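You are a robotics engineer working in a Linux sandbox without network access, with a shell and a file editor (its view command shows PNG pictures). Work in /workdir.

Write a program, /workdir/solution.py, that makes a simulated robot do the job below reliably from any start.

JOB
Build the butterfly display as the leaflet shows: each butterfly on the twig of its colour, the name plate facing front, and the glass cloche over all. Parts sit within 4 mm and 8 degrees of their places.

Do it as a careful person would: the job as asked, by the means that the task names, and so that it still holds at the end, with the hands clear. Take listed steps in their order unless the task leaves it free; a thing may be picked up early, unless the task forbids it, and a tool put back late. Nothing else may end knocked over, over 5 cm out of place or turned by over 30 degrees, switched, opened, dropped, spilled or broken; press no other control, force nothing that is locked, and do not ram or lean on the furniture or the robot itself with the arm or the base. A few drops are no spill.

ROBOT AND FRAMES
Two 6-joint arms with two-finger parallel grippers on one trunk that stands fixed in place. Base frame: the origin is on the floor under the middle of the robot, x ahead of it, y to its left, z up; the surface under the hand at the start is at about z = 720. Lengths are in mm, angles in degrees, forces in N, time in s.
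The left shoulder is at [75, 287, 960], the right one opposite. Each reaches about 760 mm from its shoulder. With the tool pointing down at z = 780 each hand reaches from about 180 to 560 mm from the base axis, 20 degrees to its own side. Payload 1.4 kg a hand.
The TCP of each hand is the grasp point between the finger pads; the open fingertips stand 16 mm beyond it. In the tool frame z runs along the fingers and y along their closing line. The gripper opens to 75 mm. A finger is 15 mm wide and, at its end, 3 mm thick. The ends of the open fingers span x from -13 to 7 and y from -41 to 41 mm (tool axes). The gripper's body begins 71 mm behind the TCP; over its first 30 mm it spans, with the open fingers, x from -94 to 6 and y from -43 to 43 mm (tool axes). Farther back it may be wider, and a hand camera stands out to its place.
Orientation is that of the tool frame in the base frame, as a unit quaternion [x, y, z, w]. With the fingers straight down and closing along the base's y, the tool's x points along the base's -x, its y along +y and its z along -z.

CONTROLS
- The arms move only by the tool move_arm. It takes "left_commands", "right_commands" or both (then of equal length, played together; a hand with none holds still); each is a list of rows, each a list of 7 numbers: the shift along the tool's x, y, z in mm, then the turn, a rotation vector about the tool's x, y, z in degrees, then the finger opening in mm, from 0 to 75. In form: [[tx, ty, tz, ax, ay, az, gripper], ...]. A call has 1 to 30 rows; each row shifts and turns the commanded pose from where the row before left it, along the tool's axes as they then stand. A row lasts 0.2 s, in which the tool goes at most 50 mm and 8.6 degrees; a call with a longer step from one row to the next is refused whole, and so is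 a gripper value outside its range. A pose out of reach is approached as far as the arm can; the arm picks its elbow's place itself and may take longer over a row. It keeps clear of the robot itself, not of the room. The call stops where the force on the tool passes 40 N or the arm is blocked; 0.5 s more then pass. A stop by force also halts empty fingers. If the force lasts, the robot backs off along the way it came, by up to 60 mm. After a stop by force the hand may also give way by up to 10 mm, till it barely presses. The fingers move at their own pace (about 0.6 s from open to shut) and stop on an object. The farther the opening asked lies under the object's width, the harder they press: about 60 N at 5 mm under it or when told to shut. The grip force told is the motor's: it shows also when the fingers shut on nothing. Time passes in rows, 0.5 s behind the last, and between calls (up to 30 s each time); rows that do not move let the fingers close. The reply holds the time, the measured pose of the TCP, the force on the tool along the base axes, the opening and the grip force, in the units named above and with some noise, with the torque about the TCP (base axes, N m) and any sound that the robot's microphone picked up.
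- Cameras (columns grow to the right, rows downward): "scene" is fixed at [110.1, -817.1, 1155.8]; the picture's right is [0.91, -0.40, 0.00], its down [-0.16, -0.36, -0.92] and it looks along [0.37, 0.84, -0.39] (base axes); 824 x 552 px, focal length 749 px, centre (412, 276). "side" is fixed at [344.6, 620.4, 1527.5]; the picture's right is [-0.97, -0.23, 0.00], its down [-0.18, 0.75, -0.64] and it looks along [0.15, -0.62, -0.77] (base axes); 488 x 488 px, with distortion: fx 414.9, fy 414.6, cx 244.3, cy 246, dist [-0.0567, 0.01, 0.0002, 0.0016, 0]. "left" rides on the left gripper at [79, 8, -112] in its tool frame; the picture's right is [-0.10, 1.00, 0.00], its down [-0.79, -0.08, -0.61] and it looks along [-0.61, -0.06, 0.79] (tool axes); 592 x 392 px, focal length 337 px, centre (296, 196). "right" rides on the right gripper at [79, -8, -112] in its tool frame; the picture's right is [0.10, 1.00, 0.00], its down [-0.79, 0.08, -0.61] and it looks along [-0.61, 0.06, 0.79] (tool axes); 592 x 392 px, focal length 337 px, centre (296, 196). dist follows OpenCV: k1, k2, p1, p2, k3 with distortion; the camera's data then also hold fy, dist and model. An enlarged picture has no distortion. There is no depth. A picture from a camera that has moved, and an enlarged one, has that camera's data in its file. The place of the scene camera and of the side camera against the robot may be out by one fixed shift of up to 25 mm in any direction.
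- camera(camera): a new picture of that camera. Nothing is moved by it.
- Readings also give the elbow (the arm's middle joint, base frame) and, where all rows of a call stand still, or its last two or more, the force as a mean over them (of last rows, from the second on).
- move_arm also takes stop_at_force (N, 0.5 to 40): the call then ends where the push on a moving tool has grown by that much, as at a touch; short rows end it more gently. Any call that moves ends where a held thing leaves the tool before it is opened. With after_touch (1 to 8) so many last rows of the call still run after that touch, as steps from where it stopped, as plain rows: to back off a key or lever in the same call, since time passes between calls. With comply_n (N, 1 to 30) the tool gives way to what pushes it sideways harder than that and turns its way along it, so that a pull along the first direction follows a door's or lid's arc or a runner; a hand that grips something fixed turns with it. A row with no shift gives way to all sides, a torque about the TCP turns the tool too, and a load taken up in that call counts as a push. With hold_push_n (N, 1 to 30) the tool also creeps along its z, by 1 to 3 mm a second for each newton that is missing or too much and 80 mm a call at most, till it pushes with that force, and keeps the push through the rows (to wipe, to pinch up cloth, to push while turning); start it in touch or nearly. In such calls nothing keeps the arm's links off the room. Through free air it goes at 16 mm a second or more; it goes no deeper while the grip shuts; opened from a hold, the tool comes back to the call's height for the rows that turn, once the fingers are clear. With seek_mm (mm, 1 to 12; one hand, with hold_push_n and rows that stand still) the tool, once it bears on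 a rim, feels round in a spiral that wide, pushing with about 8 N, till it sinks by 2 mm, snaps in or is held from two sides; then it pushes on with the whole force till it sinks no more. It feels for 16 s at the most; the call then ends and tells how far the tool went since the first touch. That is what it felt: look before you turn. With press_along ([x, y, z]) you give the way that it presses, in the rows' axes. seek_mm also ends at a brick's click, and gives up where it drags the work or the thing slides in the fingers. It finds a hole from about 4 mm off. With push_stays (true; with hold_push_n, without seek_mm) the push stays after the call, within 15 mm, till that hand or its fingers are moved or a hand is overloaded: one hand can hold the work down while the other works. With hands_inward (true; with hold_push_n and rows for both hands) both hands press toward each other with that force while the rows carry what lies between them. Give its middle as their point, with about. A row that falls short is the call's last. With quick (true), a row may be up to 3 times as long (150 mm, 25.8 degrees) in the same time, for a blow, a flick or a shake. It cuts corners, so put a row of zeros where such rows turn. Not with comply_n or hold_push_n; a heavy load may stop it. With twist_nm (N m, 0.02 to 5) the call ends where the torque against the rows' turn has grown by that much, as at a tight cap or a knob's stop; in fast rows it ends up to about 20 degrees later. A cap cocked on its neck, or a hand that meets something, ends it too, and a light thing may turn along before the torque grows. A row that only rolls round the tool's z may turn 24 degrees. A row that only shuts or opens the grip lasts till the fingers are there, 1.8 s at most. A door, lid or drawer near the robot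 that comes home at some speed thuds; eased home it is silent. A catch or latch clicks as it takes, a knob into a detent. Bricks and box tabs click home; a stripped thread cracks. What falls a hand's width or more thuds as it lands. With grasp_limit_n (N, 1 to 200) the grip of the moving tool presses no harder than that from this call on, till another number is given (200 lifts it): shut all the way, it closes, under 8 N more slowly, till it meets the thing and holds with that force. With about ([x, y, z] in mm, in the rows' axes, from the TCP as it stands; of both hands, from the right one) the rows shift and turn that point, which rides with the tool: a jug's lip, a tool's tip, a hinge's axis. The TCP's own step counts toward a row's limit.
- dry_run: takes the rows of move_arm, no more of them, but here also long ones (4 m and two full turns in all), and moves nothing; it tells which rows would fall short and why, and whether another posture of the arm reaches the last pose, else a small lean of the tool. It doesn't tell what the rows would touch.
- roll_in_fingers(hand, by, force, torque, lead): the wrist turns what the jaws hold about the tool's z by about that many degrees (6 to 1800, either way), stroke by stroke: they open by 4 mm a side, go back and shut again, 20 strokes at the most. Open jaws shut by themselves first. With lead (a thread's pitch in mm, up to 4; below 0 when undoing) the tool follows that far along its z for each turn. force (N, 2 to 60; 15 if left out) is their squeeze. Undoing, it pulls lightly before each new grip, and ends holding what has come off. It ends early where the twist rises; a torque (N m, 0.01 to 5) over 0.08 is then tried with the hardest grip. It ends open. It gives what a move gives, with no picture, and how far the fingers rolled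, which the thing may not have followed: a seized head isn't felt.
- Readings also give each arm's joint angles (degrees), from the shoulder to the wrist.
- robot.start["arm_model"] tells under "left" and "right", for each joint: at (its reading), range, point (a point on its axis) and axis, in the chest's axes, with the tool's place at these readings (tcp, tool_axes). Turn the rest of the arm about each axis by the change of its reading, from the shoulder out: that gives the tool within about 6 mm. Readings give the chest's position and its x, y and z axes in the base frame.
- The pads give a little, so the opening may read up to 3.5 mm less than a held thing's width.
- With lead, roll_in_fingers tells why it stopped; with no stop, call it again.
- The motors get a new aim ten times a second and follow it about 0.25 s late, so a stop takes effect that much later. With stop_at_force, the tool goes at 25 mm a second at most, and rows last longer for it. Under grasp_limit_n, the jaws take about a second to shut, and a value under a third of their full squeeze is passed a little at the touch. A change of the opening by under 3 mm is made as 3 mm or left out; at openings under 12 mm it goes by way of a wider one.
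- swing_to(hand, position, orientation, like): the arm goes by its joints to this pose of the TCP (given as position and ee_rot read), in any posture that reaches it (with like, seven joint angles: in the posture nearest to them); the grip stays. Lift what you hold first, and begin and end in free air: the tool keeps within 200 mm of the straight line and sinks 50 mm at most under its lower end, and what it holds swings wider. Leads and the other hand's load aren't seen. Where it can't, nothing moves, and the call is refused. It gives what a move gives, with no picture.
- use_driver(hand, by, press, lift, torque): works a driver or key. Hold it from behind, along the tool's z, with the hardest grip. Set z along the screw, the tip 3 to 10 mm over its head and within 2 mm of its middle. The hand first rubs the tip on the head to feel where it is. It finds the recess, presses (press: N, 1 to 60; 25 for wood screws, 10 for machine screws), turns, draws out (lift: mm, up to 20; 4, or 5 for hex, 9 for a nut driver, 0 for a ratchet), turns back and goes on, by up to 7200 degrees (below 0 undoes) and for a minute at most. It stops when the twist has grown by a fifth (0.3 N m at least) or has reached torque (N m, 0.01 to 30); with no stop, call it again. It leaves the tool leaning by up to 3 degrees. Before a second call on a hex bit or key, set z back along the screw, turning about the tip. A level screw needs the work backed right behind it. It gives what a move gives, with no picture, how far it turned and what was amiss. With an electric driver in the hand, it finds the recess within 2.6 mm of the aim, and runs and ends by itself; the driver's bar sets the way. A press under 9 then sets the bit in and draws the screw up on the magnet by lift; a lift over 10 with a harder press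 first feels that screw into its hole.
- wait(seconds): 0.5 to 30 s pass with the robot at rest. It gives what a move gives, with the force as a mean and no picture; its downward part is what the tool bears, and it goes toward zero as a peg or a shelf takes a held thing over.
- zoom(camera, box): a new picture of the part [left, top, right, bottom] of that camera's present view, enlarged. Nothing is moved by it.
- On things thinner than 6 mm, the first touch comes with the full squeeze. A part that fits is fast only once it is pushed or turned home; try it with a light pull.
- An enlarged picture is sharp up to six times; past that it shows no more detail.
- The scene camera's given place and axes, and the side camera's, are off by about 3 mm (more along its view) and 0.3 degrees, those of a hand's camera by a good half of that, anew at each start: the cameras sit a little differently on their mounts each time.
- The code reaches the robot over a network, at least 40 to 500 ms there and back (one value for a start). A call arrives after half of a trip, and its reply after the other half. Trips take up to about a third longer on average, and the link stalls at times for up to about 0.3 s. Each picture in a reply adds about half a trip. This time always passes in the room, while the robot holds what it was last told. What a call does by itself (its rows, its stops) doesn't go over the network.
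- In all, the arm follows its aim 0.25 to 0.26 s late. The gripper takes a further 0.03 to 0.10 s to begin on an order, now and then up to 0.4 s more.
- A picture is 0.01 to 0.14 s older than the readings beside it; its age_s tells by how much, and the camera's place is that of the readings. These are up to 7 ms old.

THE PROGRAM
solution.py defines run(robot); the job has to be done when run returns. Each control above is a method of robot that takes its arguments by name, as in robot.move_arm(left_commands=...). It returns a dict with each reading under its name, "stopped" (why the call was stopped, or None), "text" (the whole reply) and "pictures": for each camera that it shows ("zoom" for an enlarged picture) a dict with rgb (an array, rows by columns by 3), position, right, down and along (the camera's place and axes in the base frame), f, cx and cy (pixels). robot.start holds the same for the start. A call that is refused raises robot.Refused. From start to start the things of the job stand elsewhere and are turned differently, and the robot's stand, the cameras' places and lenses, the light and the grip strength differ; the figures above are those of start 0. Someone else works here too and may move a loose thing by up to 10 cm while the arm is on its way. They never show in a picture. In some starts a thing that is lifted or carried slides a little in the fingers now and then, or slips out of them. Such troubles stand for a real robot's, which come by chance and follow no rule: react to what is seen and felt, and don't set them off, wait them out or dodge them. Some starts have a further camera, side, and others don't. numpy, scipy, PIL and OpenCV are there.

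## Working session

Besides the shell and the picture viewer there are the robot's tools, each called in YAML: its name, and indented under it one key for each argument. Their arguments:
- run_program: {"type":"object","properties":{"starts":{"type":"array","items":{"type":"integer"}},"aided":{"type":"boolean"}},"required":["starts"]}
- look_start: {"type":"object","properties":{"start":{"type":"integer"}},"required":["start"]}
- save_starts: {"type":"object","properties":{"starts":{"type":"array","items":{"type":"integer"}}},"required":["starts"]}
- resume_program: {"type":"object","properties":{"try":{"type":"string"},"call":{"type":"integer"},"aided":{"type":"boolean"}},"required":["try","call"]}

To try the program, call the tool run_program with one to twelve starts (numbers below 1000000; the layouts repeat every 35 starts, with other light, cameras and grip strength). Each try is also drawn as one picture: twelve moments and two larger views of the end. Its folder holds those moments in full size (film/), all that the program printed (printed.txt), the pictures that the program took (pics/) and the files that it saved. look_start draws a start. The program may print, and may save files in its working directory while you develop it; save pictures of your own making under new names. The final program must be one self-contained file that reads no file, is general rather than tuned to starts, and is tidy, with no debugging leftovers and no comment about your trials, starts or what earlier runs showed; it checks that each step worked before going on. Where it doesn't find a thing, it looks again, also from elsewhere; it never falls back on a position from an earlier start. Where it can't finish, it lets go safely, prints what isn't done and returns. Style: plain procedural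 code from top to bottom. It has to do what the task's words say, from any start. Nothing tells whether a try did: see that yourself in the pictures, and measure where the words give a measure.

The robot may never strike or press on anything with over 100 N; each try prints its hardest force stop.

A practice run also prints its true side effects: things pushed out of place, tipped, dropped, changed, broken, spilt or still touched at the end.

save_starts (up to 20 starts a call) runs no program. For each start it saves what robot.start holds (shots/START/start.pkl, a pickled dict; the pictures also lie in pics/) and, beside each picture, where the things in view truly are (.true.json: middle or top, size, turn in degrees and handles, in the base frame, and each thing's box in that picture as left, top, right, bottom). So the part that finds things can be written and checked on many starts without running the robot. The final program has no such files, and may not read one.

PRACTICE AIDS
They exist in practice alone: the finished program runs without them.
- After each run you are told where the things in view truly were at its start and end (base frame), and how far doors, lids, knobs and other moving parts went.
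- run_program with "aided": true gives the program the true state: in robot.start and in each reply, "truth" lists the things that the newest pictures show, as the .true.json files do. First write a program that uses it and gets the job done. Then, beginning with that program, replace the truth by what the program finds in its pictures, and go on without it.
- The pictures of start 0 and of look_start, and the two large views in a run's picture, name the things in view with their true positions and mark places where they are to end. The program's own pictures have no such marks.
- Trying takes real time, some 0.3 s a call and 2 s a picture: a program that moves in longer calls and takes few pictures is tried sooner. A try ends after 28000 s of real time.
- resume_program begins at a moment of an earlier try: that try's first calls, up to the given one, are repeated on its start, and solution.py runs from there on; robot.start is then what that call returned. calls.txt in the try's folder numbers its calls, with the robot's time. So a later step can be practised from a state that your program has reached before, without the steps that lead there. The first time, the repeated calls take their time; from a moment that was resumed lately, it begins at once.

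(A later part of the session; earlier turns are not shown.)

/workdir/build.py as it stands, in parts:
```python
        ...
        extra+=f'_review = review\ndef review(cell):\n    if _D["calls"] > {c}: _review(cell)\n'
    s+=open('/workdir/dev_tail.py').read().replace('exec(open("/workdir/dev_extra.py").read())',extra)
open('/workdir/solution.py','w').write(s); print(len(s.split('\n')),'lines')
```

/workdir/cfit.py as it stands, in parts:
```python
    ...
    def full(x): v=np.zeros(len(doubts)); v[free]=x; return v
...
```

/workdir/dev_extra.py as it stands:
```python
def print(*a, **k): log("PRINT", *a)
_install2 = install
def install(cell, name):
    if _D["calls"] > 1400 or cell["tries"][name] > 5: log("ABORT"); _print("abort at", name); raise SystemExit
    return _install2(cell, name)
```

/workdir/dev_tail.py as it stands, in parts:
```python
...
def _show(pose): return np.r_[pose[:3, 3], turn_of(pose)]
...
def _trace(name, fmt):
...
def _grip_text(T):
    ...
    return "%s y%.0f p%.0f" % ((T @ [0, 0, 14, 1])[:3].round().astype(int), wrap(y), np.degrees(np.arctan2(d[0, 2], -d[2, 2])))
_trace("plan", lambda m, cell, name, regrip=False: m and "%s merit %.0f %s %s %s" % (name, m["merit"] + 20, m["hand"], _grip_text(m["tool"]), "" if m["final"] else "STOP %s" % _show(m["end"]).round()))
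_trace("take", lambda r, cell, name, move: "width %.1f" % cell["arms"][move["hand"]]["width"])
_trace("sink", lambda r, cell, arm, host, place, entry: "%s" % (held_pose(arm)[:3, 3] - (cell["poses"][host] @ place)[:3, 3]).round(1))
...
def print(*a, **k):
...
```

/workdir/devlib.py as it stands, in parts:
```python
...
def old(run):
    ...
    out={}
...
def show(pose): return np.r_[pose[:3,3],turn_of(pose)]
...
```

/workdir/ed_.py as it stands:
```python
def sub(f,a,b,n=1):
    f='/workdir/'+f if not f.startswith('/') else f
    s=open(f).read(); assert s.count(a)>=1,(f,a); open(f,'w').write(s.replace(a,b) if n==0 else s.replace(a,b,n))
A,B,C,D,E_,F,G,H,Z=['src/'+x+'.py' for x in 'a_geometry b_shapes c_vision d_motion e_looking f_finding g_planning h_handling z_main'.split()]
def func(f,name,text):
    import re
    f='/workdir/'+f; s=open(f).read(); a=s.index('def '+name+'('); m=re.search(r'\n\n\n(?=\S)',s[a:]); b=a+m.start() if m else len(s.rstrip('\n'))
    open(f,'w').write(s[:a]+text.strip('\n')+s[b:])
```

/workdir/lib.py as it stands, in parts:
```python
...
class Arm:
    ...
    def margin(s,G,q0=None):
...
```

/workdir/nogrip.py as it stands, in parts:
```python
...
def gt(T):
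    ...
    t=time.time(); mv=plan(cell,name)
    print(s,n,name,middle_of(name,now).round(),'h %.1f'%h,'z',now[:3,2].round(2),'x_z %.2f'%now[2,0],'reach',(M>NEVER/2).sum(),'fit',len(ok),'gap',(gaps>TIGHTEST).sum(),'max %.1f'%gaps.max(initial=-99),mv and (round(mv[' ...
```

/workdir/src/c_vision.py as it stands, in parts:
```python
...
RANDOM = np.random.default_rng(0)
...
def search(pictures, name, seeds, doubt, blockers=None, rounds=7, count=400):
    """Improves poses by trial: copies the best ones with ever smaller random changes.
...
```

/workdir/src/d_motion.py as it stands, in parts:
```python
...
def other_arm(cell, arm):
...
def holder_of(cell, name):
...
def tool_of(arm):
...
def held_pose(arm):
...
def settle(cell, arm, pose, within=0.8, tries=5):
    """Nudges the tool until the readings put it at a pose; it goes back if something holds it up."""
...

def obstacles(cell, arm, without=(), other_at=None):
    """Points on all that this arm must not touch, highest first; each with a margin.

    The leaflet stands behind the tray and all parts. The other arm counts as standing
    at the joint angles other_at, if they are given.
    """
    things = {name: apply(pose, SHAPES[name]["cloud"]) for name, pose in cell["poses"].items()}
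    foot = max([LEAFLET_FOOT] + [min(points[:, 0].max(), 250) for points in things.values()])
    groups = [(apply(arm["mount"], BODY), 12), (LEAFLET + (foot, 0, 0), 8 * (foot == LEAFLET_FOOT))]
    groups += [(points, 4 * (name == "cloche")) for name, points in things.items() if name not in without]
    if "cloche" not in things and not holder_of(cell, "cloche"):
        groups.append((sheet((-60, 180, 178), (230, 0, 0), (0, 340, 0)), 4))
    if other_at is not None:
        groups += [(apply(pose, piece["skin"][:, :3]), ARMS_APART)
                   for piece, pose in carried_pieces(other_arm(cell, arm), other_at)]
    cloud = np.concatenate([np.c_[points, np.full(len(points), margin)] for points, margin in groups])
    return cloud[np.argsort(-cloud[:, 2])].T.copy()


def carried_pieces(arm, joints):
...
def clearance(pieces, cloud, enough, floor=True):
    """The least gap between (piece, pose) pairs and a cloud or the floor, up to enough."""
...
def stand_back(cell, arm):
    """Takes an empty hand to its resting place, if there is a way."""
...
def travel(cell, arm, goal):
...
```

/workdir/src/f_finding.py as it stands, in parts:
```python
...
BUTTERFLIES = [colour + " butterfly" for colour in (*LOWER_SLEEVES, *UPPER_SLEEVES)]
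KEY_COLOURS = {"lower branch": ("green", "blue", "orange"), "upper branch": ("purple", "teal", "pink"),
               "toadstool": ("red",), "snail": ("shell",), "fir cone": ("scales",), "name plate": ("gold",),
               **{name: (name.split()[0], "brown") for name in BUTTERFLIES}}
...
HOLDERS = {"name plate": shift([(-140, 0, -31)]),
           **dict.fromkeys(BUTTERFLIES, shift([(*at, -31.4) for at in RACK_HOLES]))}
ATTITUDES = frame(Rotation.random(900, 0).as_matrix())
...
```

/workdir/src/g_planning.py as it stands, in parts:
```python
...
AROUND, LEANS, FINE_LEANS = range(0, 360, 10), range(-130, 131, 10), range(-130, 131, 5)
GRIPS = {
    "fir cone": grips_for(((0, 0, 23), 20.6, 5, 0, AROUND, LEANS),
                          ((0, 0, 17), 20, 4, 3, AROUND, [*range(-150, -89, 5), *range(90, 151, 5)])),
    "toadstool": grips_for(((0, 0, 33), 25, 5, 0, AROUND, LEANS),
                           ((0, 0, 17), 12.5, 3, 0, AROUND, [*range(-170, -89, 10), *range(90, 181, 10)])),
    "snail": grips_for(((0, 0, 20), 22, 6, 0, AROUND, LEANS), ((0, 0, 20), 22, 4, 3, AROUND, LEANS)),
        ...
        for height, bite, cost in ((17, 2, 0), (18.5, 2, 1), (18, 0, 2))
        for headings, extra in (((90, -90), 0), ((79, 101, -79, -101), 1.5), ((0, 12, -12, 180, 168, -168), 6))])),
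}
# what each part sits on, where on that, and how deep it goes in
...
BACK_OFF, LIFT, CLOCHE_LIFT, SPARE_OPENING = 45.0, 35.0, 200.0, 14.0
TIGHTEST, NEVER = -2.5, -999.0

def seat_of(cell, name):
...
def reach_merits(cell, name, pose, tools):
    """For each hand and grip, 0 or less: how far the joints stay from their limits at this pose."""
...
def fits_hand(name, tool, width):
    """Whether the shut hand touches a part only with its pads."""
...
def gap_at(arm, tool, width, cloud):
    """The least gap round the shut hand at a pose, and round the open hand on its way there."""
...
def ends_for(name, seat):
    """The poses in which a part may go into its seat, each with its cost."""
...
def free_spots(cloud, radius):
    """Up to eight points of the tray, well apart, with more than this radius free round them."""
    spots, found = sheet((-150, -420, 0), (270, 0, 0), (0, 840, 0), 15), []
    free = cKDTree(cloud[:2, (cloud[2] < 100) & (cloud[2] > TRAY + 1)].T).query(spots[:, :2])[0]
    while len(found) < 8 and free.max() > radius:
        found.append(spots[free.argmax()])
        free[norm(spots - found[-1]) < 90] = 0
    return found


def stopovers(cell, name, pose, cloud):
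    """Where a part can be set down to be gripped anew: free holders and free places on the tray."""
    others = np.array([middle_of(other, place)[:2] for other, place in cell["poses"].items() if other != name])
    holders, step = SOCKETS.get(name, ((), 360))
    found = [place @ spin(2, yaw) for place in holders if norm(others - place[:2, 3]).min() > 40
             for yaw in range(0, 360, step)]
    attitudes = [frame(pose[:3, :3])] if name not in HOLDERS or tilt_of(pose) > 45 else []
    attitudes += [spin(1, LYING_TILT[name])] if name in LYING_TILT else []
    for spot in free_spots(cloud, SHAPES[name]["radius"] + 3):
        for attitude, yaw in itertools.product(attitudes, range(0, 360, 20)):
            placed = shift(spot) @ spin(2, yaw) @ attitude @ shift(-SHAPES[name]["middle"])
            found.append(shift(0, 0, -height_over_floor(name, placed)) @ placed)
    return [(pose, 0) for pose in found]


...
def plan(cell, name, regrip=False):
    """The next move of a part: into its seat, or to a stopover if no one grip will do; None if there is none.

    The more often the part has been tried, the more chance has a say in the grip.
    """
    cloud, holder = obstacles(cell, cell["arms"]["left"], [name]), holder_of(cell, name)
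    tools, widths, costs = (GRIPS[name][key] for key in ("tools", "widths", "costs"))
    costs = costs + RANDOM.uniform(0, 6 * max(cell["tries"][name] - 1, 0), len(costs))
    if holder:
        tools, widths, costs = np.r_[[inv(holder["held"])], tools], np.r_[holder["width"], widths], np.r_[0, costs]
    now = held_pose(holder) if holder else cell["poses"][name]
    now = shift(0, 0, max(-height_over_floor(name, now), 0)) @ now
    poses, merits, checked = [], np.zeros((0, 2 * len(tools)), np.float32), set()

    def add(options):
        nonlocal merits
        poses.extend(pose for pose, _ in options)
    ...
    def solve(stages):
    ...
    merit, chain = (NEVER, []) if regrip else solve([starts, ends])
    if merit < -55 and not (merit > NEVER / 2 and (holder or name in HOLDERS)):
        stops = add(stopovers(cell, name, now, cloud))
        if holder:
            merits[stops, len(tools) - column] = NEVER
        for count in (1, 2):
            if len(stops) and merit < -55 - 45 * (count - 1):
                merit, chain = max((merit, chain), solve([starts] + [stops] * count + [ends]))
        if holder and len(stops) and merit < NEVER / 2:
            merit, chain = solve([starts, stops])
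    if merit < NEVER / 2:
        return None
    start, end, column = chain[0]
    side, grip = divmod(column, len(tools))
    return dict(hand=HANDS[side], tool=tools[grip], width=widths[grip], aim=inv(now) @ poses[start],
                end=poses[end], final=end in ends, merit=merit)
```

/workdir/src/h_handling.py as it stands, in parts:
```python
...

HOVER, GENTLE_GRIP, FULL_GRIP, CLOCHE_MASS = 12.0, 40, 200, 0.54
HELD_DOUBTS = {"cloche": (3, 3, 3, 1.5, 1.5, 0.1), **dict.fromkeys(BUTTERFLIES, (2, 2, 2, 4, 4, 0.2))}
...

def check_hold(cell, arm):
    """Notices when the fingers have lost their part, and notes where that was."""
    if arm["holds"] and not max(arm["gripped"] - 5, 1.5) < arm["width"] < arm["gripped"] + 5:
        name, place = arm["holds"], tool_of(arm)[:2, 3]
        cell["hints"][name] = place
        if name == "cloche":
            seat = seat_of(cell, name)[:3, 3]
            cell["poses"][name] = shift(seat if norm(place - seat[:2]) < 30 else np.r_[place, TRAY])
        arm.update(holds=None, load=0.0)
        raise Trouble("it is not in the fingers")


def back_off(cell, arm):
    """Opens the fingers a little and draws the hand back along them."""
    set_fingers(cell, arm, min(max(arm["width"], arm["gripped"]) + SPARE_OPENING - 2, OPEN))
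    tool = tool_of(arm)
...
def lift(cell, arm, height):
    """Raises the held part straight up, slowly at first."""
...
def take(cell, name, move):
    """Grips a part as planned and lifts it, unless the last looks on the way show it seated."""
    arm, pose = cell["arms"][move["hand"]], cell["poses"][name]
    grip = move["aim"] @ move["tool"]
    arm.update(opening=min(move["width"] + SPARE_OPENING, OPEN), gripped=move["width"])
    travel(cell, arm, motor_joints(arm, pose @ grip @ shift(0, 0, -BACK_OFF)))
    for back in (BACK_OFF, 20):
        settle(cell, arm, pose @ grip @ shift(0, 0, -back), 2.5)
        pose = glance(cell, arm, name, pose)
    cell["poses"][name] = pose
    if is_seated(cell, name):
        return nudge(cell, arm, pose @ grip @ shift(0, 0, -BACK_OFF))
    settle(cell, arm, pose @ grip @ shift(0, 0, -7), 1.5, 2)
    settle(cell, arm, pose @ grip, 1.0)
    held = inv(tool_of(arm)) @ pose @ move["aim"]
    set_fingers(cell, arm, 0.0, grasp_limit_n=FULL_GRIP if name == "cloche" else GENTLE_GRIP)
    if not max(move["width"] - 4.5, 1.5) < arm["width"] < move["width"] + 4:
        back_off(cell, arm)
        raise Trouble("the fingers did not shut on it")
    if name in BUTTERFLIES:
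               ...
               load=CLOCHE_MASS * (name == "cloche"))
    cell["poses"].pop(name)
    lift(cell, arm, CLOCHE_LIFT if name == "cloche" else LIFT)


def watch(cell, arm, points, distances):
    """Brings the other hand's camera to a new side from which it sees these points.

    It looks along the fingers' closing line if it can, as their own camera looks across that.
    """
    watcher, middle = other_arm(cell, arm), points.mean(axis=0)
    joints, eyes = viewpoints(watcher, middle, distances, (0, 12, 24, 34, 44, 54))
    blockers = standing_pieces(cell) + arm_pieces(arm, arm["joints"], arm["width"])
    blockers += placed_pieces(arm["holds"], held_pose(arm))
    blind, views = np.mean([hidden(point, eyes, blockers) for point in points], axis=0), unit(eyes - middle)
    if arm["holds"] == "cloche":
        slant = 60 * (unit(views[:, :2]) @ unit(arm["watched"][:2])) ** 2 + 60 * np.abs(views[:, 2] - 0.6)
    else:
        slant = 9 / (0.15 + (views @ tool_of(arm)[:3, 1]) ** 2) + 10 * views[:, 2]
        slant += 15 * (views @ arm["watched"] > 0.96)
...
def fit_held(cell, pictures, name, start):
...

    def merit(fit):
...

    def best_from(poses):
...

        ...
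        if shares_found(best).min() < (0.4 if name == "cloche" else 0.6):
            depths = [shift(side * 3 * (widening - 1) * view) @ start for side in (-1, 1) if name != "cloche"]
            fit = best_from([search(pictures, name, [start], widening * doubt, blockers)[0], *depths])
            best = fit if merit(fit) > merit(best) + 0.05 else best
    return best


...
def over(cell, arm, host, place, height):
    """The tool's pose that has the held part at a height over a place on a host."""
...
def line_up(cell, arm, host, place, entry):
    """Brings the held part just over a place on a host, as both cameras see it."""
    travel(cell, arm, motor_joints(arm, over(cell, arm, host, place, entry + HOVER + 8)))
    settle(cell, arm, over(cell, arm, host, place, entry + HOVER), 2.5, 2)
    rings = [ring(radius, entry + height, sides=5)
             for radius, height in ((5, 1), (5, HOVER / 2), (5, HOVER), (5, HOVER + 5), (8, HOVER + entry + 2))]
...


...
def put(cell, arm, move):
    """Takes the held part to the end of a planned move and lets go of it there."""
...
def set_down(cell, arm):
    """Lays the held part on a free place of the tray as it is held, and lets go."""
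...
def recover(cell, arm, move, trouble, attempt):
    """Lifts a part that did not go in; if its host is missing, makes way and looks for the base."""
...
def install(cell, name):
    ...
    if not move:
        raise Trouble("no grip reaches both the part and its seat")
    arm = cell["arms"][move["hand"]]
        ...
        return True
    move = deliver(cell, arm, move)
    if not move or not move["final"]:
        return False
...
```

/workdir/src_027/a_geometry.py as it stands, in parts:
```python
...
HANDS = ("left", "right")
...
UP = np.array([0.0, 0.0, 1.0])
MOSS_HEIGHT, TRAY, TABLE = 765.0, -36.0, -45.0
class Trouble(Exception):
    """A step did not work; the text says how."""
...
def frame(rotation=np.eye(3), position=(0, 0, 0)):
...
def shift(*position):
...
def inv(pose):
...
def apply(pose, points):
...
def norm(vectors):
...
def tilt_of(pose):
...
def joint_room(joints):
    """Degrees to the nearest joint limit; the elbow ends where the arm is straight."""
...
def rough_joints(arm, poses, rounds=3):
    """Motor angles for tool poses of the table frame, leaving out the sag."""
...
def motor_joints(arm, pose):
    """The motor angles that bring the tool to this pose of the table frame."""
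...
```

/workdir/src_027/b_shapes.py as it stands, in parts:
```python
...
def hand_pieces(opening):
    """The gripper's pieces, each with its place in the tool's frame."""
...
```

```bash
cd /workdir && export OMP_NUM_THREADS=1; rm -rf src_032; cp -r src src_032; cat > /tmp/e.py <<'E'
exec(open('/workdir/ed_.py').read())
# motion: clouds
sub(D,'''    groups += [(points, 4 * (name == "cloche")) for name, points in things.items() if name not in without]
''','''    margins = {"cloche": 4, **{name: -shove for name in KEY_COLOURS if name not in cell["done"]}}
    groups += [(points, margins.get(name, 0)) for name, points in things.items() if name not in without]
''')
sub(D,'''def obstacles(cell, arm, without=(), other_at=None):
    """Points on all that this arm must not touch, highest first; each with a margin.

    The leaflet stands behind the tray and all parts. The other arm counts as standing
    at the joint angles other_at, if they are given.
''','''def cloud_of(groups):
    """The x, y, z and margin of all points of (points, margin) groups, highest first."""
    cloud = np.concatenate([np.c_[points, np.full(len(points), margin)] for points, margin in groups])
    return cloud[np.argsort(-cloud[:, 2])].T.copy()


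def obstacles(cell, arm, without=(), other_at=None, shove=0):
    """A cloud of points on all that this arm must not touch.

    The leaflet stands behind the tray and all parts. The other arm counts as standing at the
    joint angles other_at, if they are given. Loose parts may be pushed aside by shove mm.
''')
sub(D,'''                   for piece, pose in carried_pieces(other_arm(cell, arm), other_at)]
    cloud = np.concatenate([np.c_[points, np.full(len(points), margin)] for points, margin in groups])
    return cloud[np.argsort(-cloud[:, 2])].T.copy()
''','''                   for piece, pose in carried_pieces(other_arm(cell, arm), other_at)]
    return cloud_of(groups)
''')
# grips
sub(G,'''        for headings, extra in (((90, -90), 0), ((79, 101, -79, -101), 1.5), ((0, 12, -12, 180, 168, -168), 6))])),
''','''        for headings, extra in (((90, -90), 0), ((79, 101, -79, -101), 1.5))],
        ((0, 0, 17), 12, 3.5, 6, [*range(-24, 25, 12), *range(156, 205, 12)], LEANS),
        ((0, 0, 44), 3.4, 7, 80, (90, -90), LEANS))),
''')
sub(G,'''(cloud[2] < 100) & (cloud[2] > TRAY + 1)''','''(cloud[2] < 180) & (cloud[2] > TRAY + 1)''')
sub(G,'''    attitudes = [frame(pose[:3, :3])] if name not in HOLDERS or tilt_of(pose) > 45 else []
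''','''    attitudes = [frame(pose[:3, :3])] if name not in HOLDERS or (name == "name plate" and tilt_of(pose) > 45) else []
''')
sub(G,'''    """The next move of a part: into its seat, or to a stopover if no one grip will do; None if there is none.

    The more often the part has been tried, the more chance has a say in the grip.
    """
    cloud, holder = obstacles(cell, cell["arms"]["left"], [name]), holder_of(cell, name)
    tools, widths, costs = (GRIPS[name][key] for key in ("tools", "widths", "costs"))
    costs = costs + RANDOM.uniform(0, 6 * max(cell["tries"][name] - 1, 0), len(costs))
''','''    """The next move of a part, or None: into its seat, else to a stopover, else with no end, to be handed over.

    The more often the part has been tried, the more chance has a say in the grip.
    """
    holder, tries = holder_of(cell, name), cell["tries"][name]
    cloud = obstacles(cell, cell["arms"]["left"], [name], shove=2 * max(tries - 4, 0))
    tools, widths, costs = (GRIPS[name][key] for key in ("tools", "widths", "costs"))
    costs = costs + RANDOM.uniform(0, 6 * max(tries - 1, 0), len(costs))
''')
sub(G,'''        if holder and len(stops) and merit < NEVER / 2:
            merit, chain = solve([starts, stops])
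''','''        if not holder:
            picked = solve([starts[:1], starts[:1]])
            merit, chain = max((merit, chain), (picked[0] - (25 if name in BUTTERFLIES else 100), picked[1]))
''')
sub(G,'''                end=poses[end], final=end in ends, merit=merit)''','''                end=None if end in starts else poses[end], final=end in ends, merit=merit)


def plan_hand_over(cell, giver):
    """A pose in free air for the held part, and the other hand's grip on it there: best one that reaches its seat."""
    name, taker, cloud = giver["holds"], other_arm(cell, giver), obstacles(cell, giver)
    tools, widths, costs = (GRIPS[name][key] for key in ("tools", "widths", "costs"))
    ends = [pose for pose, _ in ends_for(name, seat_of(cell, name))]
    merits = np.array([reach_merits(cell, name, pose, tools)[HANDS.index(taker["hand"])] for pose in ends])
    given, poses = inv(giver["held"]), shift(apply(giver["mount"], MEETING_POINT)) @ ATTITUDES
    hand = cloud_of([(apply(given @ place, piece["skin"][:, :3]), 0)
                     for piece, place in hand_pieces(giver["width"] + SPARE_OPENING)])
    options = []
    for tool, width, cost, merit, end in zip(tools, widths, costs, merits.max(axis=0), merits.argmax(axis=0)):
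        pieces = [(piece, tool @ place) for piece, place in hand_pieces(width + SPARE_OPENING)]
        if clearance(pieces, hand, 8, False) >= 8 and fits_hand(name, tool, width):
            stages = [(arm, poses @ grip @ shift(0, 0, -back))
                      for arm, grip in ((giver, given), (taker, tool)) for back in (0, BACK_OFF)]
            rooms = np.min([joint_room(rough_joints(arm, stage)) - 60 * stage[:, 2, 2].clip(0) for arm, stage in stages], 0)
            gap = max(gap_at(taker, ends[end] @ tool, width, cloud) if merit > NEVER / 2 else NEVER, -10)
            if rooms.max() > 4:
                merit = max(merit, -12) + 3 * gap + min(rooms.max(), 12) - cost / 5 + RANDOM.uniform(0, 3)
                options.append((merit, poses[rooms.argmax()], tool, width))
    if not options:
        raise Trouble("the other hand cannot take it")
    _, pose, tool, width = max(options, key=lambda option: option[0])
    return pose, dict(hand=taker["hand"], tool=tool, width=width, aim=np.eye(4))''')
sub(G,'''TIGHTEST, NEVER = -2.5, -999.0''','''TIGHTEST, NEVER, MEETING_POINT = -2.5, -999.0, (440, 0, 1020)''')
# handling
func(H,'check_hold','''
def check_hold(cell, arm):
    """Notices when the fingers have lost their part, or when it has slid down and they have it by a thinner place."""
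    name = arm["holds"]
    if name and arm["width"] < EMPTY:
        cell["hints"][name] = place = tool_of(arm)[:2, 3]
        if name == "cloche":
            seat = seat_of(cell, name)[:3, 3]
            cell["poses"][name] = shift(seat if norm(place - seat[:2]) < 30 else np.r_[place, TRAY])
        arm.update(holds=None, load=0.0)
        raise Trouble("it is not in the fingers")
    if name and arm["width"] < arm["gripped"] - 5:
        slid = shift(0, 0, -30 if name in BUTTERFLIES else -10) @ held_pose(arm)
        arm.update(held=inv(tool_of(arm)) @ slid, gripped=arm["width"])
''')
sub(H,'''HOVER, GENTLE_GRIP, FULL_GRIP, CLOCHE_MASS = 12.0, 40, 200, 0.54''','''HOVER, EMPTY, GENTLE_GRIP, FULL_GRIP, CLOCHE_MASS = 12.0, 0.4, 40, 200, 0.54''')
sub(H,'''max(move["width"] - 4.5, 1.5)''','''max(move["width"] - 4.5, EMPTY)''')
sub(H,'''    """Grips a part as planned and lifts it, unless''','''    """Grips a part as planned, unless''')
sub(H,'''    cell["poses"].pop(name)
    lift(cell, arm, CLOCHE_LIFT if name == "cloche" else LIFT)
''','''    cell["poses"].pop(name)


def hand_over(cell, giver):
    """Passes the held part to the other hand."""
    name, (pose, move) = giver["holds"], plan_hand_over(cell, giver)
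    travel(cell, giver, motor_joints(giver, pose @ inv(giver["held"])))
    settle(cell, giver, pose @ inv(giver["held"]), 3, 1)
    check_hold(cell, giver)
    cell["poses"][name] = held_pose(giver)
    try:
        take(cell, name, move)
    finally:
        cell["poses"].pop(name, None)
    giver["holds"] = None
    back_off(cell, giver)
    stand_back(cell, giver)
''')
sub(H,'''            depths = [shift(side * 3 * (widening - 1) * view) @ start for side in (-1, 1) if name != "cloche"]
            fit = best_from([search(pictures, name, [start], widening * doubt, blockers)[0], *depths])
''','''            others = [shift(side * (widening - 1) * step) @ start
                      for side in (-1, 1) for step in (3 * view, 5 * UP) if name != "cloche"]
            fit = best_from([search(pictures, name, [start], widening * doubt, blockers)[0], *others])
''')
sub(H,'''entry + HOVER + 8)))
''','''entry + HOVER + 8)))
    check_hold(cell, arm)
''')
func(H,'deliver','''
def deliver(cell, name, move):
    """Puts a held part down, by new plans if need be; gives the move that did it, or None if it was laid aside."""
    for attempt in range(7):
        arm, passing = holder_of(cell, name), not move or move["end"] is None
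        try:
            if not passing:
                put(cell, arm, move)
                return move
            hand_over(cell, arm)
        except Trouble as trouble:
            check_hold(cell, arm)
            if not holder_of(cell, name):
                raise
            print("%s: %s; trying again" % (name, trouble))
            if not passing:
                recover(cell, arm, move, trouble, attempt)
        move = plan(cell, name, regrip=attempt > 3)
    return set_down(cell, holder_of(cell, name))
''')
sub(H,'''    move = deliver(cell, arm, move)
''','''    lift(cell, arm, CLOCHE_LIFT if name == "cloche" else LIFT)
    move = deliver(cell, name, move)
''')
sub(H,'''raise Trouble("no grip reaches both the part and its seat")''','''raise Trouble("no grip reaches it")''')
sub('dev_tail.py','''"" if m["final"] else "STOP %s"''','''"" if m["final"] else "STOP HANDOVER" if m["end"] is None else "STOP %s"''')
sub('dev_tail.py','''_trace("take",''','''_trace("plan_hand_over", lambda r, cell, giver: "%s w%.0f %s at %s" % (r[1]["hand"], r[1]["width"], _grip_text(r[1]["tool"]), _show(r[0]).round()))
_trace("take",''')
sub('nogrip.py',"show(mv['end']).round()),'%.0fs'%(time.time()-t))","""mv['end'] is not None and show(mv['end']).round()),'%.0fs'%(time.time()-t))
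    for tries in range(5,13):
        if mv: break
        cell['tries'][name]=tries; mv=plan(cell,name); print('   tries',tries,mv and round(mv['merit']))
    cell['tries'][name]=1
    for k in range(3):
      if mv is None or mv['end'] is None:
        if mv: arm=cell['arms'][mv['hand']]; arm.update(holds=name,held=inv(mv['tool']),width=mv['width']); cell['poses'].pop(name)
        t=time.time(); pose,mv=plan_hand_over(cell,arm); arm['holds']=None; old=arm; arm=cell['arms'][mv['hand']]; arm.update(holds=name,held=inv(mv['tool']),width=mv['width'],joints=motor_joints(arm,pose@mv['tool']))
        print('   handover',mv['hand'],mv['width'],gt(mv['tool']),motor_joints(old,pose@inv(old['held'])).round(),arm['joints'].round(),'%.0fs'%(time.time()-t),end=' ')
        mv=plan(cell,name); print(mv and (round(mv['merit']),mv['final']))""")
E
python3 /tmp/e.py; python3 nogrip.py
```

```text
44 122 fir cone [-20. 177. -25.] h 0.5 z [ 0.39 -0.92  0.01] x_z -0.97 reach 345 fit 345 gap 0 max -2.5 None 3s
   tries 5 None
   tries 6 -98
51 943 orange butterfly [ -60. -241.  -31.] h -4.7 z [ 0.1  -0.99 -0.13] x_z -0.99 reach 70 fit 55 gap 10 max 1.6 (-84, 'right', 'y0 p100', False) 1sTraceback (most recent call last):
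  File "/workdir/nogrip.py", line 29, in <module>
    t=time.time(); pose,mv=plan_hand_over(cell,arm); arm['holds']=None; old=arm; arm=cell['arms'][mv['hand']]; arm.update(holds=name,held=inv(mv['tool']),width=mv['width'],joints=motor_joints(arm,pose@mv['tool']))
                           ~~~~~~~~~~~~~~^^^^^^^^^^
  File "/workdir/src/g_planning.py", line 256, in plan_hand_over
    raise Trouble("the other hand cannot take it")
Trouble: the other hand cannot take it
```

```bash
cd /workdir && ls && wc -l src/*.py && diff -r src src_032 | wc -l
```

```text
__pycache__
bo.py
bo2.py
br.py
brush.py
build.py
cal0.pkl
cal0.py
cal0w.pkl
cams.py
cfit.py
col.py
cone.py
dev_extra.py
dev_extra_drop.py
dev_extra_std.py
dev_tail.py
devlib.py
dry.py
e.py
e1.py
e2.py
e3.py
ed.py
ed6.pkl
ed_.py
ends.py
ev.py
exp1.py
gather.py
gather2.py
kin.pkl
kin.py
kin2.py
kin3.py
km.py
lag.py
lag2.py
lag3.py
lag4.py
lag5.py
lag6.py
lag7.py
layouts.py
lg.sh
lg2.sh
lib.py
meas.py
mont.py
multi.py
mv.py
mvs.py
nogrip.py
orn.py
pics
pk.py
pl.py
pl2.py
plan.py
plate.py
plot.py
prof.py
reach.py
recal.py
runs
sb.py
sfm.py
sfm6.pkl
sh.py
shots
sight.py
sinks.py
sk.py
slides.py
snail.py
solution.py
src
src_020
src_021
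src_025
src_026
src_027
src_032
start0
stock.py
sz.py
t.py
t2.py
t3.py
v
weak.py
yawh.py
   229 src/a_geometry.py
   233 src/b_shapes.py
   329 src/c_vision.py
   294 src/d_motion.py
   168 src/e_looking.py
   361 src/f_finding.py
   258 src/g_planning.py
   410 src/h_handling.py
    77 src/z_main.py
  2359 total
194
```

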